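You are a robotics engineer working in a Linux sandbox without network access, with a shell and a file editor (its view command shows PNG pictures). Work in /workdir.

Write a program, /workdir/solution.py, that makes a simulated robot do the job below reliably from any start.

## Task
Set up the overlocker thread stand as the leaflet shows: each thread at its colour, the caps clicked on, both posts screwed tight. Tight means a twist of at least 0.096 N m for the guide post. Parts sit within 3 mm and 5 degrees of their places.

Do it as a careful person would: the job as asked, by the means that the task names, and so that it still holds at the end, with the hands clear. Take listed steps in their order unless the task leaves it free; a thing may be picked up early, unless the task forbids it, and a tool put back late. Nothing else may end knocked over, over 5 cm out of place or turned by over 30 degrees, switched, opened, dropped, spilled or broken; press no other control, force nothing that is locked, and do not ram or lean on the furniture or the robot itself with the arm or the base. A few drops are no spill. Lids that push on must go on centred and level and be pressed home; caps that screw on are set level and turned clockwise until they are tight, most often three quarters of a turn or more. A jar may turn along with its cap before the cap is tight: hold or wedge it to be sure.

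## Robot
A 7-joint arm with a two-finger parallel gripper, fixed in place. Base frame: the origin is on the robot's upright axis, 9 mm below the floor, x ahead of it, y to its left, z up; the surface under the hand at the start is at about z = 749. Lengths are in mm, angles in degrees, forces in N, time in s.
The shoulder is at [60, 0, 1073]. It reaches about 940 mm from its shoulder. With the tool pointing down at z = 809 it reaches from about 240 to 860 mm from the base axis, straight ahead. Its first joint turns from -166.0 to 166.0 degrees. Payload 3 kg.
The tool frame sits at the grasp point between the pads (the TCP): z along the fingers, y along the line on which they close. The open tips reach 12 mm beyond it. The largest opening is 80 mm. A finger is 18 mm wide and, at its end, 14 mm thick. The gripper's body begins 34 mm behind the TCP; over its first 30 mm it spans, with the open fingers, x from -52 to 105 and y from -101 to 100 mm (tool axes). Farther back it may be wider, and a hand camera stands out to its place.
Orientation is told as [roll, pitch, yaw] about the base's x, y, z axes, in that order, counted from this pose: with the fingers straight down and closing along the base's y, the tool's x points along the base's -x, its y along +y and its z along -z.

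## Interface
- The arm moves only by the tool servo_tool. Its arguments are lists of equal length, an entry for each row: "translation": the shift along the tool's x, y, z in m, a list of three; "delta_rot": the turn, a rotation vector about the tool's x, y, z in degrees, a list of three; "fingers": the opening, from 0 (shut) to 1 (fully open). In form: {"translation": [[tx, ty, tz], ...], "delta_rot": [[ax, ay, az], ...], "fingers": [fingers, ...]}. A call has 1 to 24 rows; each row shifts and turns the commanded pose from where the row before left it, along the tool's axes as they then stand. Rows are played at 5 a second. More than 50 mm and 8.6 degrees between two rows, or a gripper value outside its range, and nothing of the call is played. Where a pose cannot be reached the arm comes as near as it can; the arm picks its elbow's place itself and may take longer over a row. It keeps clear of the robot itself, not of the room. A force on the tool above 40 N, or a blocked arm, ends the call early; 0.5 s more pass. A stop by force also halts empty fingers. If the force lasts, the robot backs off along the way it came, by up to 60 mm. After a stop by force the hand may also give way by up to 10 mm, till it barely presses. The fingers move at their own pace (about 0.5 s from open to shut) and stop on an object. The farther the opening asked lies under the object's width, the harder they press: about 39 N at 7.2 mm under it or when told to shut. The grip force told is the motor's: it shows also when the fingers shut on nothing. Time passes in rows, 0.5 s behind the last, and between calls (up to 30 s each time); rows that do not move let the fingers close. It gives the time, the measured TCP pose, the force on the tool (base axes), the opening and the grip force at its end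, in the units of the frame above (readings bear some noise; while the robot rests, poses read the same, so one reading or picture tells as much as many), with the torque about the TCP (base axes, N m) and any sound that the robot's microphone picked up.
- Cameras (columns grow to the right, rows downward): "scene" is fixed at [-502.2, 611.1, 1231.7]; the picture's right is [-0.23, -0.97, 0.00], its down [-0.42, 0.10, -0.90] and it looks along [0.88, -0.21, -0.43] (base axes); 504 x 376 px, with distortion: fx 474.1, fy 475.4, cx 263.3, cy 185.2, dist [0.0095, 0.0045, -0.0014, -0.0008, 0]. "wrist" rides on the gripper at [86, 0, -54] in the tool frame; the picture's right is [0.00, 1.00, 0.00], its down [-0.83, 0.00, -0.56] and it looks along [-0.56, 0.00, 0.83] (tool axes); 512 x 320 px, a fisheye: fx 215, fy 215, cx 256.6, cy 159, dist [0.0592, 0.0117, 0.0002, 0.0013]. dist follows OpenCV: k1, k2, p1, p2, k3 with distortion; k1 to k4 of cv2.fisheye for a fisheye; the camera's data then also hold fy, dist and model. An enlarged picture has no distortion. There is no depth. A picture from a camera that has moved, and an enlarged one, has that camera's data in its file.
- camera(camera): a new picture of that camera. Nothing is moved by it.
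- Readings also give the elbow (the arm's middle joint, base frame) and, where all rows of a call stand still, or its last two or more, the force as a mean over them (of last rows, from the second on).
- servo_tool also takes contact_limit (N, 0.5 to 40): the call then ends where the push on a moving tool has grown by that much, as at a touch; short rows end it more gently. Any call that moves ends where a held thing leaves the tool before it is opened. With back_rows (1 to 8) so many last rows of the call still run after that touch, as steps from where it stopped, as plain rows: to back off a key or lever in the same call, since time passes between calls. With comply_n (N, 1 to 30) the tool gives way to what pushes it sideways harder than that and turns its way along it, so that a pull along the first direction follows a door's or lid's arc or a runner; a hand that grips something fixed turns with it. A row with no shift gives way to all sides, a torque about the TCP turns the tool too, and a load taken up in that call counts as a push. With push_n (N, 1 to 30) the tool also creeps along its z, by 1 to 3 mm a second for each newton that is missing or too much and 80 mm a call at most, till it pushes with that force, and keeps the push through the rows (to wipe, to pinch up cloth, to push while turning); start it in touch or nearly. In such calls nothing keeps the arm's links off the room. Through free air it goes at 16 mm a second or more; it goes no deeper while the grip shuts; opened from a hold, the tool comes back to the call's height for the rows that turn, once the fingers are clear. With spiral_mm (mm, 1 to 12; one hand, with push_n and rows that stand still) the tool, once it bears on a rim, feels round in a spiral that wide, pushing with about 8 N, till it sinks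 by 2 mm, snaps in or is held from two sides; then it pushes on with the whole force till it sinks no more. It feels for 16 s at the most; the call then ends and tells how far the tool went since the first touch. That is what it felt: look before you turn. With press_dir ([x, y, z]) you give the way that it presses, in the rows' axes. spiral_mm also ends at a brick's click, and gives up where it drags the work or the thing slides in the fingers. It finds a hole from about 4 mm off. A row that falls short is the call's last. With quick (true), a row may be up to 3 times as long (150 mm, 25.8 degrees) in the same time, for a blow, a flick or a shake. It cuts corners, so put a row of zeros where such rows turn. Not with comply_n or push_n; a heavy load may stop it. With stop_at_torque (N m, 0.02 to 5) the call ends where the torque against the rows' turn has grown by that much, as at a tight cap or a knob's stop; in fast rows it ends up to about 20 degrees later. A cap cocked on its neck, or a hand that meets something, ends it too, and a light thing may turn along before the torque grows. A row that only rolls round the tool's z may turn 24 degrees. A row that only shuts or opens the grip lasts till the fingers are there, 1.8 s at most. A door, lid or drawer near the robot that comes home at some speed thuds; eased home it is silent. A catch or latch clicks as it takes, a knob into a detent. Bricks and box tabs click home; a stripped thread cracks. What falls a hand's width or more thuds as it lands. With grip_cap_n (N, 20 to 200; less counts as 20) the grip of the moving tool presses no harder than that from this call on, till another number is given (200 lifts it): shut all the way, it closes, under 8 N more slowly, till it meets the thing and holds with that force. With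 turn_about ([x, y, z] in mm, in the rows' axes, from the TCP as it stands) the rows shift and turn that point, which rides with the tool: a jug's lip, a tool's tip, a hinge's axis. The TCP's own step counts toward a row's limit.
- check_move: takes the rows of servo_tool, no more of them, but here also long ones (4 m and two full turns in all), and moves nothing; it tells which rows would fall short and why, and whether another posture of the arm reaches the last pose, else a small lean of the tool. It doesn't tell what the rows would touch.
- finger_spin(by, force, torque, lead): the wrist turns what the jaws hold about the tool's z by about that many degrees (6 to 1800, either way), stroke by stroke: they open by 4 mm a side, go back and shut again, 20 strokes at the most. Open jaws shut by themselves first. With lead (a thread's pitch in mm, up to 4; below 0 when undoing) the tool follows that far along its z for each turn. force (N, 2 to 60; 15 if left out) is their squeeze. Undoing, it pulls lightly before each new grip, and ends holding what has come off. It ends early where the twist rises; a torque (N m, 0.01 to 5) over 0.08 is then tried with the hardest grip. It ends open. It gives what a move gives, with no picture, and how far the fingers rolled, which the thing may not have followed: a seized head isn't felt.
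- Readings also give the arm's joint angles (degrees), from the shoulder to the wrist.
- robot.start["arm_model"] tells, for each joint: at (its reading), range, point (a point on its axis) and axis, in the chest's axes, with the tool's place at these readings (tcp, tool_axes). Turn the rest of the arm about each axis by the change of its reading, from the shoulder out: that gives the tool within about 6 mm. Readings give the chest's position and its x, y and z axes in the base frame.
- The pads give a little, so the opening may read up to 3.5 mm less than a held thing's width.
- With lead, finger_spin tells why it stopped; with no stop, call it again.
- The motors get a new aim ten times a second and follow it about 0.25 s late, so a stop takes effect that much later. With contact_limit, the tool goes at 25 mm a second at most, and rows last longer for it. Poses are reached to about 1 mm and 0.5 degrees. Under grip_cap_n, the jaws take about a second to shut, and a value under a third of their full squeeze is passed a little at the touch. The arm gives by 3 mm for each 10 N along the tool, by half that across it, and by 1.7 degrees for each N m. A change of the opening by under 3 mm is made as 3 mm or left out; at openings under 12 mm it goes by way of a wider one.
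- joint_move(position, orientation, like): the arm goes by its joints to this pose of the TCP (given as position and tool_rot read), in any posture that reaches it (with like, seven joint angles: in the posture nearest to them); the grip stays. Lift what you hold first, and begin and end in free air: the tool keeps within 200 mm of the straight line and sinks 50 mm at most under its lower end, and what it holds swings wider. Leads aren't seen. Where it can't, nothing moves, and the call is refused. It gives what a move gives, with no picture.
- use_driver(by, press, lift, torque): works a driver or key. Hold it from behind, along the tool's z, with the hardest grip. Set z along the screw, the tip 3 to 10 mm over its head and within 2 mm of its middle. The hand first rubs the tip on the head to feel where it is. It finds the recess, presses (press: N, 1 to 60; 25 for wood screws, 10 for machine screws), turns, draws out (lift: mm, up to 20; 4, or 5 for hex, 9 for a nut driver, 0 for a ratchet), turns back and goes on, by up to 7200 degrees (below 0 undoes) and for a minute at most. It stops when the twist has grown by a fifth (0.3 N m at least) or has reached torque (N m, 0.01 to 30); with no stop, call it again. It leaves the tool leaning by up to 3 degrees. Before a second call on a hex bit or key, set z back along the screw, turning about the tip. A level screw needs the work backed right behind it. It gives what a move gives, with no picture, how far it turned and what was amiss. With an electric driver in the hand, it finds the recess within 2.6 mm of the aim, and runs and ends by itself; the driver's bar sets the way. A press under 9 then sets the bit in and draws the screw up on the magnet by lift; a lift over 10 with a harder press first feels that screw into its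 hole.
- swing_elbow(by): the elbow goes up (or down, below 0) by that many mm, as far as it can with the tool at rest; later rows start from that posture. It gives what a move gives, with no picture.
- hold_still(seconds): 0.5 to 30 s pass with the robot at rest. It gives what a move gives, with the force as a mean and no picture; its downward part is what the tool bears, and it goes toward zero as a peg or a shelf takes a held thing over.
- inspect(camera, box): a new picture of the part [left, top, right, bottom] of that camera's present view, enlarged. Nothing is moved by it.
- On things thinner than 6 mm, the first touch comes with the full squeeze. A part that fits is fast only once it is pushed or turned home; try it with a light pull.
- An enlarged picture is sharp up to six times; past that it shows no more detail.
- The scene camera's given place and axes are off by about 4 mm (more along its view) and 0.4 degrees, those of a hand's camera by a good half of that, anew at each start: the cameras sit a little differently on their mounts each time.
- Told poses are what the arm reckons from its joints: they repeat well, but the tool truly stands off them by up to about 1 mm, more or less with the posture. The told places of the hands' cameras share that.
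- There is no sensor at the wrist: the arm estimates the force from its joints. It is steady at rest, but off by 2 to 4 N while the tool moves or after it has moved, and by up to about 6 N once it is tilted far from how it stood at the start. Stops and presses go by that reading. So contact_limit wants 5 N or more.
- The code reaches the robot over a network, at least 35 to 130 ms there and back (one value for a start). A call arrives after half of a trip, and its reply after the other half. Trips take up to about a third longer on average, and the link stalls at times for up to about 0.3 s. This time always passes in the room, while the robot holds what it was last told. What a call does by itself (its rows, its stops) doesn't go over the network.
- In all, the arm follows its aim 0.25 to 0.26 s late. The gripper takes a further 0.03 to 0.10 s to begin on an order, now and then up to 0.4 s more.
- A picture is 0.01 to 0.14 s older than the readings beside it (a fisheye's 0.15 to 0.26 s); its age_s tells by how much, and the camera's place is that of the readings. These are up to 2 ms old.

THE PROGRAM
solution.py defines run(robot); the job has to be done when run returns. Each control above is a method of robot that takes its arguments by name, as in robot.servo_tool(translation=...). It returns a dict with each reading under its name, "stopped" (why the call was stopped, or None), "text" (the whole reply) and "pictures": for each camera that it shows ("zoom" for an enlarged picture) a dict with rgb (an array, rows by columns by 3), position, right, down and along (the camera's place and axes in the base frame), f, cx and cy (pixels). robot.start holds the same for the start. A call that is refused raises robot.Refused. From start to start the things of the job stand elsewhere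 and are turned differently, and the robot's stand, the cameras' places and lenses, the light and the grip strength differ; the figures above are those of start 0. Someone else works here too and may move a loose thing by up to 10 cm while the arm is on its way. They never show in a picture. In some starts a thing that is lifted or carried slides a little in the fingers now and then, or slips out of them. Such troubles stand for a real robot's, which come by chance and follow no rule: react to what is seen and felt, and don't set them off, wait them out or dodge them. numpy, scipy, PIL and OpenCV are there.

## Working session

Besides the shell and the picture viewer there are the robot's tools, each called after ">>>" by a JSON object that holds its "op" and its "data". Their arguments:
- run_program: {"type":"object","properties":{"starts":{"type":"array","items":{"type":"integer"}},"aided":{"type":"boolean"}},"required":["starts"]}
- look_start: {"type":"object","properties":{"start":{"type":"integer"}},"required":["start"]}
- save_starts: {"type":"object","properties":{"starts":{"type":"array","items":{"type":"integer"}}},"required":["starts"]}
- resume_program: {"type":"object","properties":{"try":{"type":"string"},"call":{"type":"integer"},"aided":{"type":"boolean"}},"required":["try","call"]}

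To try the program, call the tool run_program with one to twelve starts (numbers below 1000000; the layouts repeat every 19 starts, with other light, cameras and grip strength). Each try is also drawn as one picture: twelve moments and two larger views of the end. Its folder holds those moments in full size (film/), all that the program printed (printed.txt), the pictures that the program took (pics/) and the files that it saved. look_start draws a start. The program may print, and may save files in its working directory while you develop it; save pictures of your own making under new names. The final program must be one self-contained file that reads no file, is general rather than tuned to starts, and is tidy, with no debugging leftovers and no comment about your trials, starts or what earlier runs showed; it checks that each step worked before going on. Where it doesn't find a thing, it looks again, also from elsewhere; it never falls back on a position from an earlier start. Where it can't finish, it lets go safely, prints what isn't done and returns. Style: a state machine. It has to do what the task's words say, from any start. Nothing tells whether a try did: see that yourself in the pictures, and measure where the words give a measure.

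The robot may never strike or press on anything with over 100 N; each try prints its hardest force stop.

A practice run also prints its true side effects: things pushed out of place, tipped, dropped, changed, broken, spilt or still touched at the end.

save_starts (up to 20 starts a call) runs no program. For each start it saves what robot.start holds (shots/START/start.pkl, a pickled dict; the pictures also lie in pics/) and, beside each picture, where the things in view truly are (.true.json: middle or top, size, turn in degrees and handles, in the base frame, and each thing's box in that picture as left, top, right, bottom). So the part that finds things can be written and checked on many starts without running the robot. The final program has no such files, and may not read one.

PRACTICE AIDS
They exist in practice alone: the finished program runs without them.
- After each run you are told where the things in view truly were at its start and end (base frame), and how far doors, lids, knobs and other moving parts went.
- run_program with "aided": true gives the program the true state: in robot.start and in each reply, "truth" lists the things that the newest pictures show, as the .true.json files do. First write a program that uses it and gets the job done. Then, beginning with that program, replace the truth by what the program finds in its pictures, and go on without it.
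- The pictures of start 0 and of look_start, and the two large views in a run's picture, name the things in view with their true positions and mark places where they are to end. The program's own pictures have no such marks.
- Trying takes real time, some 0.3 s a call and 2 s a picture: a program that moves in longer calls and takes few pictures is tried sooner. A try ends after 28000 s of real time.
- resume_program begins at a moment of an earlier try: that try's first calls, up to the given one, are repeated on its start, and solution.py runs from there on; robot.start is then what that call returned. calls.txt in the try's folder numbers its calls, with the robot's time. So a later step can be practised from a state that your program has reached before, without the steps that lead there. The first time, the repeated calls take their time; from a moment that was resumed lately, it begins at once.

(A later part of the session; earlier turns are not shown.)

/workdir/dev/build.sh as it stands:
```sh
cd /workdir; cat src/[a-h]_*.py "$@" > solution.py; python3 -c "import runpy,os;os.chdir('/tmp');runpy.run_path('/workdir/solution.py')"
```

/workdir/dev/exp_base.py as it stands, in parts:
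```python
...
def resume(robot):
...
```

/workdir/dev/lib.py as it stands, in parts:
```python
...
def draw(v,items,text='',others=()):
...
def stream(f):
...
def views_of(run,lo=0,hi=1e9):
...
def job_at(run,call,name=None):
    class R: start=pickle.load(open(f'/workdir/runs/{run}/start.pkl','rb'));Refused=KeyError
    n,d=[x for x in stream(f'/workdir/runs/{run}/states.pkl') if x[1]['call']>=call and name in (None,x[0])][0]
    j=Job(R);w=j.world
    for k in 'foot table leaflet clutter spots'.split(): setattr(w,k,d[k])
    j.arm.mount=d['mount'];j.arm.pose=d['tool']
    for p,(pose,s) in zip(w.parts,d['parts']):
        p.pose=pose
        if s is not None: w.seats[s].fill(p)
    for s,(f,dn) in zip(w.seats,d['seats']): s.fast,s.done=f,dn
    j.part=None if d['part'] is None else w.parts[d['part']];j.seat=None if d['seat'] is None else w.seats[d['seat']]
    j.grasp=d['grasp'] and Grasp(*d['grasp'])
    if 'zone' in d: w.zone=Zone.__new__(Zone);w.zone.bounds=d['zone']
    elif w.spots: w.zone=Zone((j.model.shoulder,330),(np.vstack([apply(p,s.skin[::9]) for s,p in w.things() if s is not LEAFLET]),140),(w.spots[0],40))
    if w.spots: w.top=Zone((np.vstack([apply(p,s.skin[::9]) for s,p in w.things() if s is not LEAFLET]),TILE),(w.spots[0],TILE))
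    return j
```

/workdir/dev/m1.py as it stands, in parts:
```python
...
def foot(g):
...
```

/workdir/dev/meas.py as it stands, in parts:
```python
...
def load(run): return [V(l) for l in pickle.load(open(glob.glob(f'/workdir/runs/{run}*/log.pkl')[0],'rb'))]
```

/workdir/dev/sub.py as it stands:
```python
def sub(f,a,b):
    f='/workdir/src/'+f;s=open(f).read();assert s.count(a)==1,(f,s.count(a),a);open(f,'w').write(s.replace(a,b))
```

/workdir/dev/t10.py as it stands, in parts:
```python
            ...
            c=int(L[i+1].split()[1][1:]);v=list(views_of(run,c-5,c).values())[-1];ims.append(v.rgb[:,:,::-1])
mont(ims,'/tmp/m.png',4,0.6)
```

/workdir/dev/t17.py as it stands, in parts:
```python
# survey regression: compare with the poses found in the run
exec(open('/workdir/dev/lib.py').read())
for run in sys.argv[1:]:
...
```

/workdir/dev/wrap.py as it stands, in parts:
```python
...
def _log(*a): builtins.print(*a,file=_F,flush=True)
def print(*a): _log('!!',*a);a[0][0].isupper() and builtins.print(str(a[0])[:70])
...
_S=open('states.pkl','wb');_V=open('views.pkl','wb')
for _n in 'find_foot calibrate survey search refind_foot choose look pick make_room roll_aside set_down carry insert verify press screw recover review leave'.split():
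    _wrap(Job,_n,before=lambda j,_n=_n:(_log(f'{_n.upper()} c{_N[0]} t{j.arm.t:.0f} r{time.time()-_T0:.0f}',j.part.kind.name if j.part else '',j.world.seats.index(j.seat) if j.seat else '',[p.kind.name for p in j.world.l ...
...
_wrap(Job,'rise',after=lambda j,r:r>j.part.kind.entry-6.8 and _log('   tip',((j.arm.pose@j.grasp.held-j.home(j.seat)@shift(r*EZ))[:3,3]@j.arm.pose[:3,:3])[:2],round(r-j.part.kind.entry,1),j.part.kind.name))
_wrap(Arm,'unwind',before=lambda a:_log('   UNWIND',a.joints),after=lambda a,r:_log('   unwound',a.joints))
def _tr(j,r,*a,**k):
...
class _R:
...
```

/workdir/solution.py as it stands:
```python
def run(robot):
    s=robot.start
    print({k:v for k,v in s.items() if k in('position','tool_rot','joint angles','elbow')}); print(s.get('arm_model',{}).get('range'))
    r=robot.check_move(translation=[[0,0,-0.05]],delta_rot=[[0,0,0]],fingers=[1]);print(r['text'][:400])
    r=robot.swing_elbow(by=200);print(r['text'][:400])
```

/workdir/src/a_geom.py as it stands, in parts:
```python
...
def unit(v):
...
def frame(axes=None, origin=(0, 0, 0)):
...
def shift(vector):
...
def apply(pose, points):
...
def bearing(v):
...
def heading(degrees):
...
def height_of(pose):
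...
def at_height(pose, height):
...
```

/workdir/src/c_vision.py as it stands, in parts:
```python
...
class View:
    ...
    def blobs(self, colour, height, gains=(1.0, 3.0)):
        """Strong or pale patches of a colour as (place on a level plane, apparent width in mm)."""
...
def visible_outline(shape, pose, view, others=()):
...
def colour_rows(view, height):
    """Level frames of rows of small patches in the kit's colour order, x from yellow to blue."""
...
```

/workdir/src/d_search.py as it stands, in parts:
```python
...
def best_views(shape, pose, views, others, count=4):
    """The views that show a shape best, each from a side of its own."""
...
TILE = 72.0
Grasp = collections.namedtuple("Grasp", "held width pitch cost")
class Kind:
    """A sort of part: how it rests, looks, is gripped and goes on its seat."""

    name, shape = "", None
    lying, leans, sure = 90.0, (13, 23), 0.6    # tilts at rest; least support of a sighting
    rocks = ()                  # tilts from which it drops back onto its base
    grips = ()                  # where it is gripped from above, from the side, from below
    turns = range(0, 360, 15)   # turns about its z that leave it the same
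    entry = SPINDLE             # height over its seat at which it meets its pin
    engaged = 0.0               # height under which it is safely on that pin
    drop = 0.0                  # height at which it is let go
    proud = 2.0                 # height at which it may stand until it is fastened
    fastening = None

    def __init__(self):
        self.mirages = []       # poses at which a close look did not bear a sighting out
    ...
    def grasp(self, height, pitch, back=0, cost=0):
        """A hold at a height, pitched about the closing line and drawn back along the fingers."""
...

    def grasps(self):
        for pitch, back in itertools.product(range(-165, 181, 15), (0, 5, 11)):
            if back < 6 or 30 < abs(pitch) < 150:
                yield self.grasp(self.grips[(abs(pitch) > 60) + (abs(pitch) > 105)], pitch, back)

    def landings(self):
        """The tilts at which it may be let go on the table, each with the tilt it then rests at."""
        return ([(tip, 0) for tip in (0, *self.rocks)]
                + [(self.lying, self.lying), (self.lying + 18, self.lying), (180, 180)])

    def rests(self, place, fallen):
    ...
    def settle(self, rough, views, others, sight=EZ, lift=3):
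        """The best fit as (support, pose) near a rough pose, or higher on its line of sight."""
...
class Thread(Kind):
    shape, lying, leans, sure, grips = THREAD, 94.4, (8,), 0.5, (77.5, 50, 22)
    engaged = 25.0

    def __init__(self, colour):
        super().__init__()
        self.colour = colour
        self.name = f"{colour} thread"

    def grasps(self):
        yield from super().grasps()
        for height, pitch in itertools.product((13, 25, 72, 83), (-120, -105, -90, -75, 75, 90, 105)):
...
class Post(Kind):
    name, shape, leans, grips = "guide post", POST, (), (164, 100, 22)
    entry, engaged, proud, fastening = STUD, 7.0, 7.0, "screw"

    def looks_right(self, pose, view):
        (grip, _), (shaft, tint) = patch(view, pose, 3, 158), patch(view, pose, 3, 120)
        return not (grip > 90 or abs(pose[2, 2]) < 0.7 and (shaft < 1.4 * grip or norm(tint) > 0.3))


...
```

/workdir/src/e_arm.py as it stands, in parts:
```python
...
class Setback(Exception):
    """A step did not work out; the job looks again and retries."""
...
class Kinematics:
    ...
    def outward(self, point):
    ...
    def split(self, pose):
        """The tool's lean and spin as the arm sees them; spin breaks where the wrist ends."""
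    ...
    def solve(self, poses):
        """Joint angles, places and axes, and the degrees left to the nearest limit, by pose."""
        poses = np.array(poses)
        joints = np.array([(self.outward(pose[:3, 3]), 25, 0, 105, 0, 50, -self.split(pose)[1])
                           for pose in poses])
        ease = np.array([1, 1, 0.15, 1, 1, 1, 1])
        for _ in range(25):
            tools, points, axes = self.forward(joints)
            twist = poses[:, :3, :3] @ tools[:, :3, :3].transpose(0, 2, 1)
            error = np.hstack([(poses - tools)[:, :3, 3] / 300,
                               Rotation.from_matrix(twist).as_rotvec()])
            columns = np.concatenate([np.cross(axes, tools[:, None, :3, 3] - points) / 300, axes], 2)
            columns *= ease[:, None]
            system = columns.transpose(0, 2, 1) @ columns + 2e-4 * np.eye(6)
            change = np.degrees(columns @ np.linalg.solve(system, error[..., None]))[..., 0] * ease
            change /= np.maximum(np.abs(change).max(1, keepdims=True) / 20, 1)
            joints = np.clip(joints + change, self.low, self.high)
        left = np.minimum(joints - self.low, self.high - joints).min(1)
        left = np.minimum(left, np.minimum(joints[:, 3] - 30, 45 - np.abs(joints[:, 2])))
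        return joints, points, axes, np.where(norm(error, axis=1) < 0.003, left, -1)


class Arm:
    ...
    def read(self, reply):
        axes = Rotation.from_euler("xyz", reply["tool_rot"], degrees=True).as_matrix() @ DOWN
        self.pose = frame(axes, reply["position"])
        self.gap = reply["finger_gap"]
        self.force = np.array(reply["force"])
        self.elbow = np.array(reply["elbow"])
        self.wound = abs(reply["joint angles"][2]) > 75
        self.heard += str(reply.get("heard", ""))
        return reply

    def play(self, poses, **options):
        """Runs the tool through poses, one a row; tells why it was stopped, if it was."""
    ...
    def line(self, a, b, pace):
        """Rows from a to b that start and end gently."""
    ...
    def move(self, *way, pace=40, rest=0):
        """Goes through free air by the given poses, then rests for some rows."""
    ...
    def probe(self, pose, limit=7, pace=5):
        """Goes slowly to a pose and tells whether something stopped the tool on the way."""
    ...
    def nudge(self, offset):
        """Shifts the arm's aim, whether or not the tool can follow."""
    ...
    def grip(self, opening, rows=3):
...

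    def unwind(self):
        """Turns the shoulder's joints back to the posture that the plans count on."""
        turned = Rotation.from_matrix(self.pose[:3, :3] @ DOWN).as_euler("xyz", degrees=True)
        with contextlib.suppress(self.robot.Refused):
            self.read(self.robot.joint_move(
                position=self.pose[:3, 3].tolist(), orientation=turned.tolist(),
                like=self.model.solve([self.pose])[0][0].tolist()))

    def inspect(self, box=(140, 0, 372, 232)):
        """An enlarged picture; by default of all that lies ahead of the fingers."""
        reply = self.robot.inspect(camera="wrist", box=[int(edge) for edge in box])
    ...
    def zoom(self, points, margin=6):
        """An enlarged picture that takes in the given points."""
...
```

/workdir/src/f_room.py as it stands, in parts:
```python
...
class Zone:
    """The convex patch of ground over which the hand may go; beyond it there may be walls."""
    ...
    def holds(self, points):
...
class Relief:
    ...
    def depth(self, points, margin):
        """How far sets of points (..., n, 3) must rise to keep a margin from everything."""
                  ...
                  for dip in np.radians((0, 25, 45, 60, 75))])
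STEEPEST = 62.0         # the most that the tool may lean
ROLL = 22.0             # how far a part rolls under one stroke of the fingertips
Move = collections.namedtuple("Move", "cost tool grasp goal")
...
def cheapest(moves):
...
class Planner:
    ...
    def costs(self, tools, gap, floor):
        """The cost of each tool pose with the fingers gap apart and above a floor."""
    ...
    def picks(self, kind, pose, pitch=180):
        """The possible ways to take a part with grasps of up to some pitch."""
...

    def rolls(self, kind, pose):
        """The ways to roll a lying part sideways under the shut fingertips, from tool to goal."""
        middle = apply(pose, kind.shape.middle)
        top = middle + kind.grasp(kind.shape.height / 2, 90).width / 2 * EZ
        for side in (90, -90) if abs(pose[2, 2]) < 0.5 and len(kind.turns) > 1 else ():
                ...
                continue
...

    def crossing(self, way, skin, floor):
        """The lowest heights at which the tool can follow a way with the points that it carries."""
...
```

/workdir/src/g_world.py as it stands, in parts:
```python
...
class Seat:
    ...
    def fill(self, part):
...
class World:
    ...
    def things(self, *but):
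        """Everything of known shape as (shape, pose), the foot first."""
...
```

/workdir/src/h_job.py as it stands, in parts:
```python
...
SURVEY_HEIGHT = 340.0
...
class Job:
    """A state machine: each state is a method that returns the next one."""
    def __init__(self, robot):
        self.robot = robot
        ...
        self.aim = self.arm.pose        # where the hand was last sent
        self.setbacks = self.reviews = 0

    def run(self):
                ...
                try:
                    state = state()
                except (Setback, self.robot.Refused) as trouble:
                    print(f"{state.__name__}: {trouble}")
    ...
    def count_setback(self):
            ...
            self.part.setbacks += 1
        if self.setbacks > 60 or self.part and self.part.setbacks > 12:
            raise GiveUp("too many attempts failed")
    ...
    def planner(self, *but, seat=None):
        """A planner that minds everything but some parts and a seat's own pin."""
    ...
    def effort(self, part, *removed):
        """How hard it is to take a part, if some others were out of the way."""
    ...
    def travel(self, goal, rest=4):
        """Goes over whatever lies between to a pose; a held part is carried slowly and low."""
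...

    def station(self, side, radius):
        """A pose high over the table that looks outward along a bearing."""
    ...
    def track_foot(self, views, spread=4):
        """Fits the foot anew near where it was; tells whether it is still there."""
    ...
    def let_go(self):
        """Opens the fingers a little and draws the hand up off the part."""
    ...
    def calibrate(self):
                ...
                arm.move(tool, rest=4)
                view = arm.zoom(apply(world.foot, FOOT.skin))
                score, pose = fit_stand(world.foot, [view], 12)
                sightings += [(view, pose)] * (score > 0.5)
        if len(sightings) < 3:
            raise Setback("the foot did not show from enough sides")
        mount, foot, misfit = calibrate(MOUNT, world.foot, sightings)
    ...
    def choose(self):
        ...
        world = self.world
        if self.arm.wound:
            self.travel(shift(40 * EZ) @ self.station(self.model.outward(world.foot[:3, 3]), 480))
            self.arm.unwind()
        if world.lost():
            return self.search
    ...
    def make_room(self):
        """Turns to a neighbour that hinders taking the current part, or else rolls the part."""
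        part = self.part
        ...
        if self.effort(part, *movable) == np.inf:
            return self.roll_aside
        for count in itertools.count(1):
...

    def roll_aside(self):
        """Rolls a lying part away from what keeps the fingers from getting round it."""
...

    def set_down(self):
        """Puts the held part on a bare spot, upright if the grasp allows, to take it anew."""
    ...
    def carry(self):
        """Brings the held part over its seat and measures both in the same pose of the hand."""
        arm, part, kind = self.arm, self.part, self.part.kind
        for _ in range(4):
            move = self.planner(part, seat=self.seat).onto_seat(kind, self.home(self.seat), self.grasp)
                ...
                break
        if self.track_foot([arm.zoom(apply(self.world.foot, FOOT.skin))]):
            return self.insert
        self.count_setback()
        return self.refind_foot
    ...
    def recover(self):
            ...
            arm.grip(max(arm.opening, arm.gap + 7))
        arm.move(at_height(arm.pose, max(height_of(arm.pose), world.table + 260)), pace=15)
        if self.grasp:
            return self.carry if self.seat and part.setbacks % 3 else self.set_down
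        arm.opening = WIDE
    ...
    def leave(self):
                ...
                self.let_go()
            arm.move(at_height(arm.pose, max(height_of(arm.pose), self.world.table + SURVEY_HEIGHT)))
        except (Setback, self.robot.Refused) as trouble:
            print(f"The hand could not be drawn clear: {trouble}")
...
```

```bash
cd /workdir && grep "detect cap" runs/018_start26/trace.txt | head -1; grep "detect\|SEARCH" runs/017_start55/trace.txt | cut -c1-220; grep -A1 "^PICK.*centring" runs/017_start55/trace.txt | grep grasp | cut -c1-50;  grep -A1 "^PICK.*cap" runs/018_start26/trace.txt | grep grasp | cut -c1-50; cat > /tmp/v.py <<'E'
exec(open('/workdir/dev/lib.py').read())
run='017_start55'
S=stream(f'/workdir/runs/{run}/states.pkl');i=[n for n,d in S].index('survey')
V=list(views_of(run,S[i][1]['call'],S[i+1][1]['call']).values())[::2]
j=job_at(run,200,'pick');w=j.world;p=[p for p in w.parts if p.kind.shape is BAR][0];k=p.kind
B=best_views(BAR,p.pose,V,w.things(p));print(k.settle(p.pose,V,w.things(p))[0])
for v in B: print([(c,r[:2,3].round()) for c,r,_ in colour_rows(v,w.table+20)],[[q[:2].round() for q,wd in v.blobs(c,w.table+20) if 5<wd<26 and norm(q-p.pose[:3,3])<130] for c in COLOURS])
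cv2.imwrite('/tmp/m.png',np.hstack([draw(v,[]) for v in B[:3]]))
E
python3 /tmp/v.py | sed 's/array//g'
```

```text
   detect cap False ['0.86 [219.4 527.7 746.3] t20.5', '0.85 [385.8 480.6 745.8] t0.7', '0.84 [383.7 564.3 745.8] t1.2', '0.82 [210.  570.  745.8] t3.2']
   detect yellow thread False ['0.84 [623.3 416.9 737.2] t0.5']
   detect green thread False ['0.86 [564.9 302.2 737. ] t0.2']
   detect red thread False ['0.84 [633.8 485.4 736.3] t0.2']
   detect blue thread False ['0.77 [557.1 540.  758.8] t95.3']
   detect guide bar False []
   detect guide post False ['0.79 [ 548.5 -248.1  736.8] t0.2', '0.79 [ 560.6 -148.7  737.1] t0.1']
   detect centring cone False ['0.91 [ 562.4 -357.3  731.2] t0.9', '0.85 [ 446.5 -228.5  738.2] t1.2', '0.83 [ 513.8 -199.2  738.3] t0.2', '0.83 [ 444.8 -295.6  736.8] t0.3']
   detect cap False ['0.83 [431.5 332.6 736.9] t8.2', '0.81 [436.5 457.6 736.8] t4.7', '0.75 [449.4 382.8 736.9] t9.4', '0.67 [467.7 538.  735.1] t14.1']
SEARCH c69 t92 r156   ['guide bar']
   detect guide bar False []
   detect guide bar True []
   detect guide bar False ['0.90 [ 392.4 -178.6  745.4] t0.3']
   grasp [ 444.8 -295.7  737.7] t0.1 cost 12 pitch
   grasp [ 447.1 -228.4  737.4] t0.2 cost 10 pitch
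   grasp [ 562.3 -357.5  731.8] t0.1 cost 22 pitch
   grasp [ 514.1 -199.1  737.5] t0.2 cost 40 pitch
   grasp [221.3 521.6 746.3] t0.2 cost 0 pitch 0 w
   grasp [385.5 480.8 746.4] t0.6 cost 0 pitch 0 w
   grasp [383.  564.3 746.6] t0.4 cost 0 pitch 0 w
   grasp [210.4 570.2 746.3] t0.2 cost 0 pitch 0 w
0.8838383838383839
[] [[], [], [], [([ 330., -271.]), ([ 330., -271.]), ([ 448., -229.]), ([ 519., -198.])]]
[(3, ([499.,  78.])), (2, ([799., -11.])), (2, ([774., 119.]))] [[], [], [], [([ 450., -236.])]]
```

View /tmp/m.png

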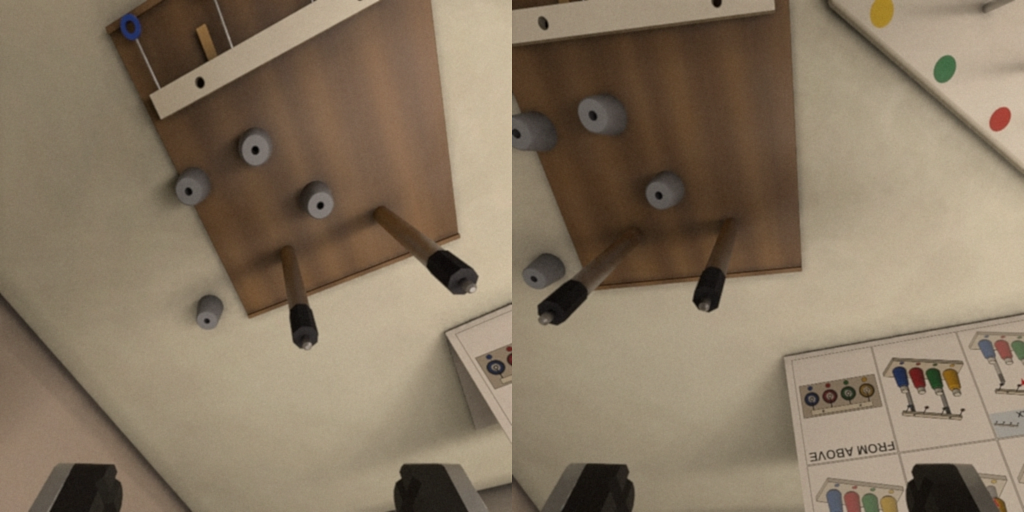

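```bash
cd /workdir && cat > /tmp/e.py <<'E'
exec(open('dev/sub.py').read())
# more grasps
sub('d_search.py','''                yield self.grasp(self.grips[(abs(pitch) > 60) + (abs(pitch) > 105)], pitch, back)
''','''                yield self.grasp(self.grips[(abs(pitch) > 60) + (abs(pitch) > 105)], pitch, back)
        for height, pitch in itertools.product(self.ends, (-120, -105, -90, -75, 75, 90, 105)):
            yield self.grasp(height, pitch, 5, 10 * abs(height - self.grips[1]) / self.shape.reach)
        for side in (-90, 90) if self.shape.height < WIDE / 2 else ():
            endwise = frame(rot(side * EX), self.shape.middle) @ shift(-2 * EZ)
            yield Grasp(inv(endwise), self.shape.height, 90, 20)
''')
sub('d_search.py','''    def grasps(self):
        yield from super().grasps()
        for height, pitch in itertools.product((13, 25, 72, 83), (-120, -105, -90, -75, 75, 90, 105)):
            yield self.grasp(height, pitch, 5, abs(height - 48) / 4)

''','')
sub('d_search.py','''    engaged = 25.0
''','''    ends, engaged = (13, 25, 72, 83), 25.0
''')
sub('d_search.py','''    turns = range(0, 360, 15) ''','''    ends = ()                   # where else it may be gripped from the side
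    turns = range(0, 360, 15) ''')
sub('d_search.py','''    name, shape, leans, grips = "guide post", POST, (), (164, 100, 22)''','''    name, shape, leans, grips, ends = "guide post", POST, (), (164, 100, 22), (20, 60, 130, 168)''')
# pushes
sub('f_room.py','''    def crossing(self''','''    def pushes(self, kind, pose):
        """The ways to push a part, from tool to goal, towards where the hand can get at it."""
        skin, middle = apply(pose, kind.shape.skin), apply(pose, kind.shape.middle)
        for side in range(0, 360, 180 if abs(pose[2, 2]) < 0.5 else 45):
            way = heading(bearing(pose[:3, 2]) + side)
            onward = np.inf
            for step in PUSH * np.arange(1, 6)[:, None] * way:
                if (onward < np.inf or self.relief.depth(skin + step, 1) > 4
                        or not self.world.top.holds(skin + step + TILE * way)):
                    break
                onward = cheapest(self.picks(kind, shift(step) @ pose)).cost + norm(step)
            start = middle + (((skin - middle) @ way).min() - 24) * way
            start[2] = skin[:, 2].min() + FINGERTIP + 8
            for spin, pitch in itertools.product(range(0, 360, 30), range(-45, 46, 15)):
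                axes = rot((bearing(way) + spin) * EZ) @ DOWN @ rot(pitch * EY)
                ends = [frame(axes, start + length * way) for length in (0, PUSH + 12)]
                if onward < np.inf:
                    yield Move(self.costs(ends, 0, self.table).sum() + onward, ends[0], None, ends[1])

    def crossing(self''')
sub('f_room.py','''ROLL = 22.0             # how far a part rolls under one stroke of the fingertips''','''ROLL, PUSH = 22.0, 35.0     # how far one stroke of the fingertips rolls or pushes a part''')
sub('f_room.py','''STEEPEST = 62.0         #''','''STEEPEST = 62.0             #''')
# singularity
sub('e_arm.py','''        left = np.minimum(left, np.minimum(joints[:, 3] - 30, 45 - np.abs(joints[:, 2])))
''','''        stretch, sag, wrist_flip = joints[:, 3] - 30, 45 - np.abs(joints[:, 2]), joints[:, 5] + 5
        left = np.min([left, stretch, sag, np.maximum(wrist_flip, 6)], 0)
''')
sub('e_arm.py','''        self.wound = abs(reply["joint angles"][2]) > 75
''','''        joints = np.array(reply["joint angles"])
        self.wound = (abs(joints[2]) > 75 or abs(joints[4]) > 95
                      or min(*(joints - self.model.low), *(self.model.high - joints)) < 2)
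''')
sub('e_arm.py','''    def unwind(self):
        """Turns the shoulder's joints back to the posture that the plans count on."""
        turned = Rotation.from_matrix(self.pose[:3, :3] @ DOWN).as_euler("xyz", degrees=True)
        with contextlib.suppress(self.robot.Refused):
            self.read(self.robot.joint_move(
                position=self.pose[:3, 3].tolist(), orientation=turned.tolist(),
                like=self.model.solve([self.pose])[0][0].tolist()))
''','''    def climb(self, height):
        """Goes straight up to a height, or as near to it as the arm can."""
        self.play(self.line(self.pose, at_height(self.pose, max(height, height_of(self.pose))), 15))

    def unwind(self, pose):
        """Goes by the joints to a pose, in the posture that the plans count on."""
        turned = Rotation.from_matrix(pose[:3, :3] @ DOWN).as_euler("xyz", degrees=True)
        with contextlib.suppress(self.robot.Refused):
            self.read(self.robot.joint_move(position=pose[:3, 3].tolist(), orientation=turned.tolist(),
                                            like=self.model.solve([pose])[0][0].tolist()))
''')
sub('h_job.py','''        if self.arm.wound:
            self.travel(shift(40 * EZ) @ self.station(self.model.outward(world.foot[:3, 3]), 480))
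            self.arm.unwind()
''','''        self.unwind()
''')
sub('h_job.py','''    def station(self, side, radius):''','''    def unwind(self):
        """Sorts the joints out high over the table, if they have wound up."""
        arm = self.arm
        if arm.wound:
            aloft = shift(60 * EZ) @ self.station(self.model.outward(self.world.foot[:3, 3]), 480)
            arm.climb(height_of(aloft))
            arm.play(arm.line(arm.pose, frame(arm.pose, aloft[:3, 3]), 30))
            arm.unwind(aloft)

    def station(self, side, radius):''')
sub('h_job.py','''        arm.move(at_height(arm.pose, max(height_of(arm.pose), world.table + 260)), pace=15)
        if self.grasp:
''','''        arm.climb(world.table + 260)
        if self.grasp:
            self.unwind()
''')
sub('h_job.py','''            arm.move(at_height(arm.pose, max(height_of(arm.pose), self.world.table + SURVEY_HEIGHT)))
''','''            arm.climb(self.world.table + SURVEY_HEIGHT)
''')
# hidden foot
sub('h_job.py','''        if self.track_foot([arm.zoom(apply(self.world.foot, FOOT.skin))]):
            return self.insert
''','''        view = arm.zoom(apply(world.foot, FOOT.skin))
        unseen = visible_outline(FOOT, world.foot, view, world.things()[1:])[2] < 0.15
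        if unseen or self.track_foot([view]) or self.previous == self.refind_foot:
            return self.insert
''')
sub('h_job.py','''        arm, part, kind = self.arm, self.part, self.part.kind
        for _ in range(4):''','''        arm, world, part, kind = self.arm, self.world, self.part, self.part.kind
        for _ in range(4):''')
sub('h_job.py','''                    state = state()
''','''                    state, self.previous = state(), state
''')
sub('h_job.py','''        self.setbacks = self.reviews = 0''','''        self.previous = None            # the state that was last run to its end
        self.setbacks = self.reviews = 0''')
s=open('dev/wrap.py').read()
s=s.replace("before=lambda a:_log('   UNWIND',a.joints),after=lambda a,r:","before=lambda a,p:_log('   UNWIND',a.joints,a.pose[:3,3]),after=lambda a,r,p:").replace('roll_aside set_down','roll_aside push_aside set_down')
open('dev/wrap.py','w').write(s)
E
python3 /tmp/e.py; cat > /tmp/v.py <<'E'
exec(open('/workdir/dev/lib.py').read())
for run,c in (('019_start9',0),('018_start48',0),('018_start48',315),('018_start48',325)):
    try: j=job_at(run,c,'roll_aside')
    except IndexError: continue
    p=j.part;w=j.world;pl=j.planner(p);t=time.time()
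    print(run,p.kind.name,p.pose[:3,3],p.pose[:3,2],'pick',j.effort(p))
    for f in (pl.rolls,pl.pushes):
        m=cheapest(f(p.kind,p.pose));print('  ',f.__name__,m.cost,m.cost<np.inf and (m.tool[:3,3],(m.goal-m.tool)[:3,3],j.model.split(m.tool)),f'{time.time()-t:.0f}s')
j=job_at('019_start9',392,'choose');p=j.world.parts[0];print(p.kind.name,[s.done for s in j.world.seats[4:8]],j.effort(p))
E
python3 /tmp/v.py; sed -n 130,160p runs/018_start48/trace.txt | cut -c1-120
```

```text
019_start9 yellow thread [787.5  385.7  775.73] [ 0.49 -0.87 -0.07] pick inf
   rolls inf False 1s
   pushes inf False 1s
018_start48 green thread [554.44 674.41 765.17] [-0.28  0.96 -0.07] pick inf
   rolls inf False 1s
   pushes inf False 2s
yellow thread [False, np.True_, np.True_, np.True_] inf
LOOK c289 t477 r500 green thread 5 
   elbow [25.2 63.  35.7] [37.9 57.8 16. ] 1.4s 0.7
PICK c298 t491 r511 green thread 5 
MAKE_ROOM c298 t491 r511 green thread 5 
ROLL_ASIDE c298 t491 r513 green thread 5 
!! roll_aside: the hand cannot get at the green thread
RECOVER c298 t491 r515 green thread 5 
CHOOSE c301 t500 r520 green thread 5 
LOOK c301 t500 r520 blue thread 7 
   elbow [ 84.5  55.1 -29.3] [ 81.4  53.7 -24.8] 1.0s 0.7
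   POSTURE [ 81.4  53.8 -24.8  74.9   6.7  38.2  41.9] [ 64.   50.9  -0.5  74.1 -21.8  40.   56.2]
PICK c310 t512 r530 blue thread 7 
MAKE_ROOM c310 t512 r530 blue thread 7 
ROLL_ASIDE c310 t512 r532 blue thread 7 
   probe False left [ 1.2 -0.5  2.7] F [-1.4  1.1  3.7]
!! roll_aside: the blue thread is not where it was
RECOVER c314 t526 r541 blue thread 7 
CHOOSE c317 t533 r545 blue thread 7 
LOOK c317 t533 r546 green thread 5 
   elbow [29.4 60.4 29. ] [33.7 58.9 22.4] 1.1s 1.1
   LOSE blue thread [487.7 676.8 765.1] t94.1 [80.6 80.6 80.7 13.7]
   detect blue thread False ['0.75 [475.4 675.1 765.6] t94.7']
PICK c326 t544 r559 green thread 5 
   grasp [554.4 674.5 764.9] t94.1 cost 58 pitch -120 w 53.7 (array([ 12.5, -26.8,   0. ]), np.float64(56.56987221935191
   probe False left [-0.3  0.6  0.9] F [-1.4  2.2  0.7]
   gap 51.9 [12.3  0.2 -1. ]
SET_DOWN c333 t561 r572 green thread  
   held s0.51 moved 0.3 [12.2 -0.1 -0.9] [-48.   -0.3  31.2] 51.9
   held s0.52 moved 27.1 [-6.9 -0.5 18.3] [-54.2   0.3  18.7] 51.9
   probe False left [-0.5 -0.   0.4] F [-3.4  1.9  0.8]
CHOOSE c344 t580 r596 green thread  
```

```bash
cd /workdir && cat > /tmp/v.py <<'E'
exec(open('/workdir/dev/lib.py').read())
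for run,c in (('019_start9',0),('018_start48',0)):
    j=job_at(run,c,'roll_aside')
    p=j.part;w=j.world;pl=j.planner(p);kind,pose=p.kind,p.pose
    skin, middle = apply(pose, kind.shape.skin), apply(pose, kind.shape.middle)
    for side in (0,180):
        way = heading(bearing(pose[:3, 2]) + side)
        print(run,way,[(round(pl.relief.depth(skin+s,1)),bool(w.top.holds(skin+s+TILE*way)),cheapest(pl.picks(kind,shift(s)@pose)).cost//1) for s in PUSH*np.arange(1,8)[:,None]*way])
        for up in (8,20,30):
            start = middle + (((skin - middle) @ way).min() - 24) * way
            start[2] = skin[:, 2].min() + FINGERTIP + up
            R=[(pl.costs([frame(rot((bearing(way)+sp)*EZ)@DOWN@rot(pi*EY),start+l*way) for l in (0,47)],0,w.table),sp,pi) for sp,pi in itertools.product(range(0,360,15),range(-45,46,15))]
            print('   ',up,min(R,key=lambda r:r[0].sum()))
E
python3 /tmp/v.py | sed 's/np.float64//g'
```

```text
019_start9 [ 0.5  -0.87  0.  ] [(20, True, nan), (34, True, nan), (52, True, nan), (66, True, nan), (83, True, nan), (100, True, nan), (115, True, nan)]
    8 (array([inf, inf]), 0, -45)
    20 (array([inf, inf]), 0, -45)
    30 (array([inf, inf]), 0, -45)
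019_start9 [-0.5   0.87  0.  ] [(-13, True, nan), (-747, True, (60.0)), (-747, True, (35.0)), (-747, True, (34.0)), (-747, True, (29.0)), (-747, True, (31.0)), (-747, True, (31.0))]
    8 (array([inf, inf]), 0, -45)
    20 (array([inf, inf]), 0, -45)
    30 (array([inf, inf]), 0, -45)
018_start48 [-0.28  0.96  0.  ] [(-736, True, nan), (-736, True, nan), (-736, False, nan), (-736, False, nan), (33, False, nan), (34, False, nan), (35, False, nan)]
    8 (array([24.75, 44.36]), 180, 45)
    20 (array([13.5 , 27.86]), 345, -30)
    30 (array([13.5 , 20.72]), 345, -30)
018_start48 [ 0.28 -0.96  0.  ] [(-736, True, (16.0)), (-736, True, (10.0)), (-736, True, (7.0)), (-736, True, (3.0)), (-736, True, (1.0)), (-736, True, (1.0)), (-736, True, (5.0))]
    8 (array([inf, inf]), 0, -45)
    20 (array([inf, inf]), 0, -45)
    30 (array([inf, inf]), 0, -45)
```

```bash
cd /workdir && cat > /tmp/e.py <<'E'
exec(open('dev/sub.py').read())
s=open('src/f_room.py').read()
a=s.index('    def rolls(self');b=s.index('    def crossing(self')
s=s[:a]+'''    def prospect(self, kind, pose, way):
        """The cost of shifting a part along a level way until it can be taken."""
        skin, cost = apply(pose, kind.shape.skin), np.inf
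        for step in STROKE * np.arange(1, 8)[:, None] * way:
            if self.relief.depth(skin + step, 1) > 8 or not self.world.top.holds(skin + step + TILE * way):
                break
            onward = cheapest(self.picks(kind, shift(step) @ pose)).cost
            if onward < np.inf:
                return onward + norm(step)
            cost = 500 - norm(step)
        return cost

    def strokes(self, kind, pose):
        """The ways to roll or drag a low part under the shut fingertips, from tool to goal."""
        skin, lying = apply(pose, kind.shape.skin), abs(pose[2, 2]) < 0.5
        for side in range(0, 360, 90 if lying else 45) if np.ptp(skin[:, 2]) < 70 else ():
            way = heading(bearing(pose[:3, 2]) + side)
            rolls, onward = lying and side % 180, self.prospect(kind, pose, way)
            top = apply(pose, kind.shape.middle * (1 + 0.5 * way @ pose[:3, 2]))
            top[2] = skin[norm((skin - top)[:, :2], axis=1) < (6 if lying else 15), 2].max()
            for spin, pitch in itertools.product((90, 270) if rolls else range(0, 360, 30),
                                                 range(-45, 46, 15)):
                axes = rot((bearing(way) + spin) * EZ) @ DOWN @ rot(pitch * EY)
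                start = top - axes @ (-9 * np.sign(pitch), 0, FINGERTIP) - 0.6 * STROKE * way * bool(rolls)
                ends = [frame(axes, start), frame(axes, start + 2 * STROKE * way)]
                yield Move(self.costs(ends, 0, self.table).sum() + onward, ends[0], None, ends[1])

'''+s[b:]
s=s.replace('''ROLL, PUSH = 22.0, 35.0     # how far one stroke of the fingertips rolls or pushes a part''','''STROKE = 22.0           # a stroke of the fingertips rolls a part this far, or drags it twice as far''').replace('STEEPEST = 62.0             #','STEEPEST = 62.0         #')
open('src/f_room.py','w').write(s)
s=open('src/h_job.py').read()
a=s.index('    def roll_aside(self');b=s.index('    def set_down(self')
s=s[:a]+'''    def coax(self):
        """Rolls or drags a part away from what keeps the fingers from getting round it."""
        arm, part = self.arm, self.part
        move = cheapest(self.planner(part).strokes(part.kind, part.pose))
        if move.cost == np.inf:
            raise Setback(f"the hand cannot get at the {part.kind.name}")
        arm.grip(0)
        self.travel(shift(25 * EZ) @ move.tool)
        if not arm.probe(shift(-8 * EZ) @ move.tool, limit=5, pace=2):
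            raise Setback(f"the {part.kind.name} is not where it was")
        stroke = (move.goal - move.tool)[:3, 3]
        start = shift(-1.2 * EZ) @ arm.pose
        arm.move(start, shift(stroke) @ start, pace=3, rest=3)
        part.pose = shift(stroke * (0.5 + 0.5 * norm(pose_axes_along(part.pose, stroke)))) @ part.pose
        self.let_go()
        return self.look

'''.replace("        part.pose = shift(stroke * (0.5 + 0.5 * norm(pose_axes_along(part.pose, stroke)))) @ part.pose\n","""        rolled = abs(np.cross(unit(stroke), EZ) @ part.pose[:3, 2]) > 0.7
        part.pose = shift(stroke / 2 if rolled else stroke) @ part.pose
        arm.nudge(6 * EZ)
""")+s[b:]
s=s.replace('self.roll_aside','self.coax').replace('or else rolls the part','or else coaxes the part out')
open('src/h_job.py','w').write(s)
s=open('dev/wrap.py').read()
s=s.replace('roll_aside push_aside','coax');open('dev/wrap.py','w').write(s)
E
python3 /tmp/e.py; cat > /tmp/v.py <<'E'
exec(open('/workdir/dev/lib.py').read())
for run,c in (('019_start9',0),('018_start48',0),('018_start48',305)):
    j=job_at(run,c,'roll_aside')
    p=j.part;w=j.world;pl=j.planner(p);t=time.time()
    print(run,p.kind.name,p.pose[:3,3],p.pose[:3,2],'pick',j.effort(p))
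    m=cheapest(pl.strokes(p.kind,p.pose));print('  ',m.cost,m.cost<np.inf and (m.tool[:3,3],(m.goal-m.tool)[:3,3],j.model.split(m.tool)),f'{time.time()-t:.0f}s')
E
python3 /tmp/v.py; grep -m2 "^ROLL\|^LOOK c39" runs/019_start9/trace.txt
cat > dev/resume.py <<'E'

# ======== development: take up an earlier try
def run(robot):
    rn,call,name,stop=open('/workdir/dev/resume.txt').read().split()
    now=dict(robot.start);old=pickle.load(open(f'/workdir/runs/{rn}/start.pkl','rb'));pickle.dump(old,open('start.pkl','wb'))
    F=open(f'/workdir/runs/{rn}/states.pkl','rb')
    while 1:
        n,d=pickle.load(F)
        if d['call']>=int(call):break
    R=_R(robot);R.start=old;j=Job(R);w=j.world;j.arm.read(now);_N[0]=int(call)
    for k in 'foot table leaflet clutter spots'.split(): setattr(w,k,d[k])
    j.arm.mount=d['mount']
    for p,(pose,s) in zip(w.parts,d['parts']):
        p.pose=pose
        if pose is None: p.hint=d['tool'][:3,3]
        if s is not None: w.seats[s].fill(p)
    for s,(f,dn) in zip(w.seats,d['seats']): s.fast,s.done=f,dn
    j.part=None if d['part'] is None else w.parts[d['part']];j.seat=None if d['seat'] is None else w.seats[d['seat']]
    j.grasp=d['grasp'] and Grasp(*d['grasp']);j.origin=j.arm.pose
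    if j.grasp: j.arm.opening=0
    w.zone=Zone.__new__(Zone);w.zone.bounds=d['zone']
    w.top=Zone((np.vstack([apply(p,s.skin[::9]) for s,p in w.things() if s is not LEAFLET]),TILE),(w.spots[0],TILE))
    j.find_foot=getattr(j,name);ch=j.choose
    def choose():
        if sum(s.done for s in w.seats)>=int(stop): return None
        return ch()
    j.choose=choose
    try: j.run()
    except Exception: _log(traceback.format_exc());raise
E
```

```text
019_start9 yellow thread [787.5  385.7  775.73] [ 0.49 -0.87 -0.07] pick inf
   186.46974561501065 (array([800.82, 365.96, 815.77]), array([-21.8 ,  38.22,   0.  ]), (array([  1.79, -29.95,   0.  ]), np.float64(183.4179036777768))) 1s
018_start48 green thread [554.44 674.41 765.17] [-0.28  0.96 -0.07] pick inf
   82.38429197302153 (array([548.16, 698.94, 805.23]), array([ 12.43, -42.21,   0.  ]), (array([ 10.91, -27.95,   0.  ]), np.float64(21.32903514905138))) 3s
018_start48 blue thread [487.73 676.84 765.06] [-0.13  0.99 -0.07] pick inf
   72.5954505132762 (array([494.59, 727.29, 801.6 ]), array([-43.64,  -5.58,   0.  ]), (array([ 18.53, -23.6 ,   0.  ]), np.float64(38.13597346717654))) 3s
LOOK c392 t650 r660 yellow thread 4 
ROLL_ASIDE c400 t662 r671 yellow thread 4 
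```

```bash
cd /workdir && echo "019_start33 806 choose 12" > dev/resume.txt && sh dev/build.sh dev/wrap.py dev/resume.py
```

```text
(no output)
```

>>> {"op": "resume_program", "data": {"try": "019_start33", "call": 806, "aided": true}}

```text
start 33: the program ran to its end; ended at 1506 s after 68 calls; force stops 0; side effects: none; picture: runs/021_start33/film.png
truly, at the start (base frame, mm): thread stand foot middle [663.0, 241.0, 798.0], turned -80.0 degrees; grey centring cone middle [674.0, 6.0, 757.0], turned -171.0 degrees; overlocker cone middle [572.0, 559.0, 787.0], turned -75.0 degrees; grey centring cone middle [659.0, -101.0, 757.0], turned 118.0 degrees; overlocker cone middle [515.0, 426.0, 787.0], turned -53.0 degrees; grey centring cone middle [747.0, -152.0, 757.0], turned 82.0 degrees; overlocker cone middle [625.0, 434.0, 787.0], turned 65.0 degrees; grey centring cone middle [653.0, -198.0, 754.0], turned -25.0 degrees; overlocker cone middle [538.0, 629.0, 787.0], turned -96.0 degrees; thread guide bar middle [551.0, -85.0, 753.0], turned -75.0 degrees; white spindle cap middle [458.0, 632.0, 747.0], turned 77.0 degrees; white spindle cap middle [394.0, 573.0, 749.0], turned 113.0 degrees; white spindle cap middle [457.0, 489.0, 749.0], turned -75.0 degrees; white spindle cap middle [407.0, 397.0, 749.0], turned 73.0 degrees; guide post middle [720.0, 11.0, 835.0], turned -75.0 degrees; guide post middle [745.0, -86.0, 835.0], turned -75.0 degrees
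truly, at the end (base frame, mm): thread stand foot middle [663.0, 241.0, 798.0], turned -80.0 degrees; overlocker cone middle [642.0, 336.0, 799.0], turned -105.0 degrees; overlocker cone middle [652.0, 273.0, 799.0], turned 131.0 degrees; overlocker cone middle [664.0, 208.0, 799.0], turned -53.0 degrees; overlocker cone middle [675.0, 143.0, 799.0], turned -91.0 degrees; thread guide bar middle [551.0, -85.0, 753.0], turned -75.0 degrees; white spindle cap middle [652.0, 272.0, 857.0], turned 112.0 degrees; white spindle cap middle [641.0, 337.0, 857.0], turned -15.0 degrees; white spindle cap middle [664.0, 207.0, 857.0], turned -53.0 degrees; white spindle cap middle [675.0, 142.0, 857.0], turned 170.0 degrees; guide post middle [720.0, 11.0, 835.0], turned -75.0 degrees; guide post middle [745.0, -86.0, 835.0], turned -75.0 degrees; leaflet middle [883.0, 340.0, 866.0], turned -89.0 degrees; parts board middle [650.0, -59.0, 744.0], turned -75.0 degrees
Not done: guide post, guide post, guide bar
```

```bash
cd /workdir && cut -c1-140 runs/021_start33/trace.txt | head -70; echo "019_start9 400 coax 8" > dev/resume.txt
```

```text
CHOOSE c806 t1368 r1 cap 11 
   UNWIND [  -3.7  -11.6   16.1  121.8 -154.7  -31.2  102.6] [ 505.5  178.5 1135.3]
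   unwound [ 22.9 -14.1  -0.9 124.9  -0.4  69.1   0.3]
SEARCH c809 t1377 r5 cap 11 ['cap']
   detect cap True ['0.60 [468.3 168.9 746.7] t89.9']
CHOOSE c818 t1393 r46 cap 11 
LOOK c818 t1393 r47 cap 11 
PICK c826 t1433 r67 cap 11 
   grasp [468.7 169.1 747.3] t89.8 cost 23 pitch -60 w 27.8 (array([14. , 26.3,  0. ]), np.float64(-28.001665528206658))
   probe False left [ 0.2  0.6 -0.6] F [0.2 0.9 1.1]
   gap 27.1 [11.7 -0.8 11. ]
CARRY c834 t1449 r79 cap 11 
   held s1.00 moved 1.2 [12.5  0.1 10.9] [-50.    0.2 -28. ] 27.1
INSERT c838 t1455 r87 cap 11 
   held s0.96 moved 0.6 [12.2  0.1 10.4] [-50.1   0.3 -27.8] 27.1
   probe False left [-0.4 -0.2 -0.2] F [ 3.2 -0.1  1.1]
   tip [0.2 0. ] -6.2 cap
   tip [0.2 0. ] -6.2 cap
   probe False left [-0.3 -0.1  2.9] F [ 2.7 -1.2  8.7]
VERIFY c845 t1465 r101 cap 11 
   foot s0.92 [ 0.1  0.1 -0.1] 0.01
   rise cap s0.95 1.5 [-0.2 -0.   1.5] t0.3
PRESS c853 t1476 r109 cap 11 
   probe True left [-0.2 -0.   5.8] F [ 0.3 -1.   1.4]
   nudge [-0.  -0.  -1.5] 880.5 [-0.3 -1.1  4.2] 
   nudge [-0.  -0.  -1.5] 880.4 [-1.3 -1.3  6.3] 
   nudge [-0.  -0.  -1.5] 880.3 [-2.2 -1.5  8.2] 
   nudge [-0.  -0.  -1.5] 880.2 [-3.9 -1.8 12. ] 
   nudge [-0.  -0.  -1.5] 880.2 [-4.7 -2.1 14. ] 
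   heard snap
   nudge [-0.  -0.  -1.5] 879.2 [-6.3 -2.3 16.4] 
   nudge [ 0.  0. 17.] 888.1 [ 2.7 -0.7 -0.3] 
VERIFY c865 t1494 r137 cap 11 
   foot s0.92 [ 0.3 -0.1  0.2] 0.01
   rise cap s0.94 0.1 [-0.3 -0.2  0.1] t0.0
LEAVE c873 t1503 r145 cap 11 
!! Not done: guide post, guide post, guide bar
```

>>> {"op": "resume_program", "data": {"try": "019_start9", "call": 400, "aided": true}}

```text
start 9: the program ran to its end; ended at 845 s after 98 calls; force stops 0; side effects: none; picture: runs/022_start9/film.png
truly, at the start (base frame, mm): thread stand foot middle [714.0, 258.0, 814.0], turned 123.0 degrees; grey centring cone middle [727.0, -22.0, 773.0], turned -31.0 degrees; overlocker cone middle [644.0, 644.0, 802.0], turned -76.0 degrees; grey centring cone middle [793.0, 46.0, 773.0], turned 71.0 degrees; overlocker cone middle [593.0, 464.0, 802.0], turned 138.0 degrees; grey centring cone middle [679.0, 45.0, 773.0], turned -107.0 degrees; overlocker cone middle [679.0, 478.0, 802.0], turned -80.0 degrees; grey centring cone middle [765.0, -160.0, 773.0], turned -22.0 degrees; overlocker cone middle [570.0, 612.0, 802.0], turned -80.0 degrees; thread guide bar middle [626.0, -78.0, 768.0], turned -82.0 degrees; white spindle cap middle [463.0, 576.0, 764.0], turned -43.0 degrees; white spindle cap middle [576.0, 543.0, 764.0], turned 150.0 degrees; white spindle cap middle [478.0, 511.0, 764.0], turned -124.0 degrees; white spindle cap middle [504.0, 415.0, 764.0], turned -87.0 degrees; guide post middle [805.0, -3.0, 851.0], turned -82.0 degrees; guide post middle [819.0, -102.0, 851.0], turned -82.0 degrees
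truly, at the end (base frame, mm): thread stand foot middle [714.0, 258.0, 814.0], turned 123.0 degrees; overlocker cone middle [771.0, 177.0, 814.0], turned -44.0 degrees; overlocker cone middle [736.0, 232.0, 814.0], turned 174.0 degrees; overlocker cone middle [701.0, 287.0, 814.0], turned 71.0 degrees; overlocker cone middle [665.0, 343.0, 814.0], turned 29.0 degrees; thread guide bar middle [626.0, -78.0, 768.0], turned -82.0 degrees; white spindle cap middle [463.0, 577.0, 764.0], turned -43.0 degrees; white spindle cap middle [575.0, 544.0, 764.0], turned 151.0 degrees; white spindle cap middle [477.0, 511.0, 764.0], turned -124.0 degrees; white spindle cap middle [504.0, 415.0, 764.0], turned -87.0 degrees; guide post middle [805.0, -3.0, 851.0], turned -82.0 degrees; guide post middle [819.0, -102.0, 851.0], turned -82.0 degrees; leaflet middle [933.0, 357.0, 881.0], turned -76.0 degrees; parts board middle [728.0, -64.0, 760.0], turned -82.0 degrees
Not done: cap, cap, cap, cap, guide post, guide post, guide bar
```

```bash
cd /workdir && cut -c1-140 runs/022_start9/trace.txt | head -70
```

```text
COAX c400 t662 r397 yellow thread 4 
   elbow [-2.9 58.5 40.4] [24.9 49.2  1.7] 1.9s 2.4
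   probe True left [-0.   0.7  8.2] F [0.3 0.2 0.6]
   nudge [0. 0. 6.] 820.8 [-0.3 -1.7 -0.8] 
LOOK c409 t687 r411 yellow thread 4 
   elbow [ 47.2  51.4 -31.4] [30.1 46.9 -4.3] 1.5s 0.5
PICK c419 t702 r421 yellow thread 4 
MAKE_ROOM c419 t702 r422 yellow thread 4 
COAX c419 t702 r422 yellow thread 4 
   POSTURE [  14.5   65.9   25.9   57.3  -30.8   47.2 -167.8] [  29.1   62.7   -0.    58.4   -0.4   44.  -179.9]
   probe True left [ 0.6 -0.   7.7] F [2.3 0.2 1.1]
   nudge [0. 0. 6.] 819.6 [ 0.6 -1.2 -1.1] 
LOOK c427 t727 r439 yellow thread 4 
   LOSE yellow thread [745.9 459.5 776.3] t94.4 [39.  35.1 33.  42. ]
   detect yellow thread False ['0.83 [752.5 443.9 775.1] t94.1']
CHOOSE c436 t739 r449 yellow thread 4 
LOOK c436 t739 r450 yellow thread 4 
PICK c444 t750 r458 yellow thread 4 
   grasp [751.5 443.7 776.2] t94.5 cost 70 pitch 120 w 53.7 (array([-26.2, -12.7,   0. ]), np.float64(83.80219880891508))
   probe False left [0.3 0.3 0.5] F [-1.5 -1.3 -0.1]
   gap 52.1 [-18.9   0.4   0.1]
SET_DOWN c451 t766 r468 yellow thread  
   held s0.89 moved 0.5 [-19.3   0.5   0.5] [49.8 -0.2 28.3] 52.1
   held s0.89 moved 0.7 [-19.3  -0.1   0.1] [49.8 -0.2 28.3] 52.1
   probe True left [0.6 0.6 4.2] F [1.4 0.9 4.3]
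   nudge [0.  0.  0.5] 785.7 [1.3 0.9 3.2] 
CHOOSE c462 t786 r486 yellow thread  
LOOK c462 t786 r487 yellow thread 4 
PICK c470 t796 r495 yellow thread 4 
   grasp [590.6 118.  776. ] t94.4 cost 39 pitch -45 w 45.1 (array([-49.3,   3. ,   0. ]), np.float64(86.56458820843363))
   probe False left [-0.9  0.5  0.4] F [-3.3 -3.8  0.8]
   gap 44.8 [54.7 -0.5 55.7]
CARRY c477 t811 r503 yellow thread 4 
   held s0.89 moved 0.5 [54.9 -0.1 55.6] [-40.4   0.2 -40.7] 44.8
   foot s0.81 [ 0.1  0.3 -0.2] -0.04
INSERT c481 t817 r510 yellow thread 4 
   held s0.88 moved 0.4 [54.8 -0.4 55.3] [-40.3   0.4 -40.7] 44.8
   probe False left [0.4 0.6 1. ] F [1.9 1.3 2.8]
   tip [-0.5 -0.7] -5.0 yellow thread
   tip [-0.5 -0.7] -5.0 yellow thread
   probe False left [-0.3 -0.1 -0.2] F [0.  0.2 3.2]
   probe False left [-0.3 -0.   2. ] F [-0.3 -1.6  6.5]
VERIFY c489 t832 r521 yellow thread 4 
   foot s0.88 [-0.2 -0.5 -0.1] -0.03
   rise yellow thread s0.96 0.2 [0.3 0.2 0.2] t0.1
LEAVE c497 t842 r531 yellow thread 4 
!! Not done: cap, cap, cap, cap, guide post, guide post, guide bar
```

```bash
cd /workdir && sed -i 's/start = shift(-1.2 \* EZ) @ arm.pose/start = shift(-2 * EZ) @ arm.pose/; s/self.setbacks > 60 or self.part and self.part.setbacks > 12/self.setbacks > 80 or self.part and self.part.setbacks > 16/' src/h_job.py && sh dev/build.sh dev/wrap.py dev/drop.py
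```

```text
(no output)
```

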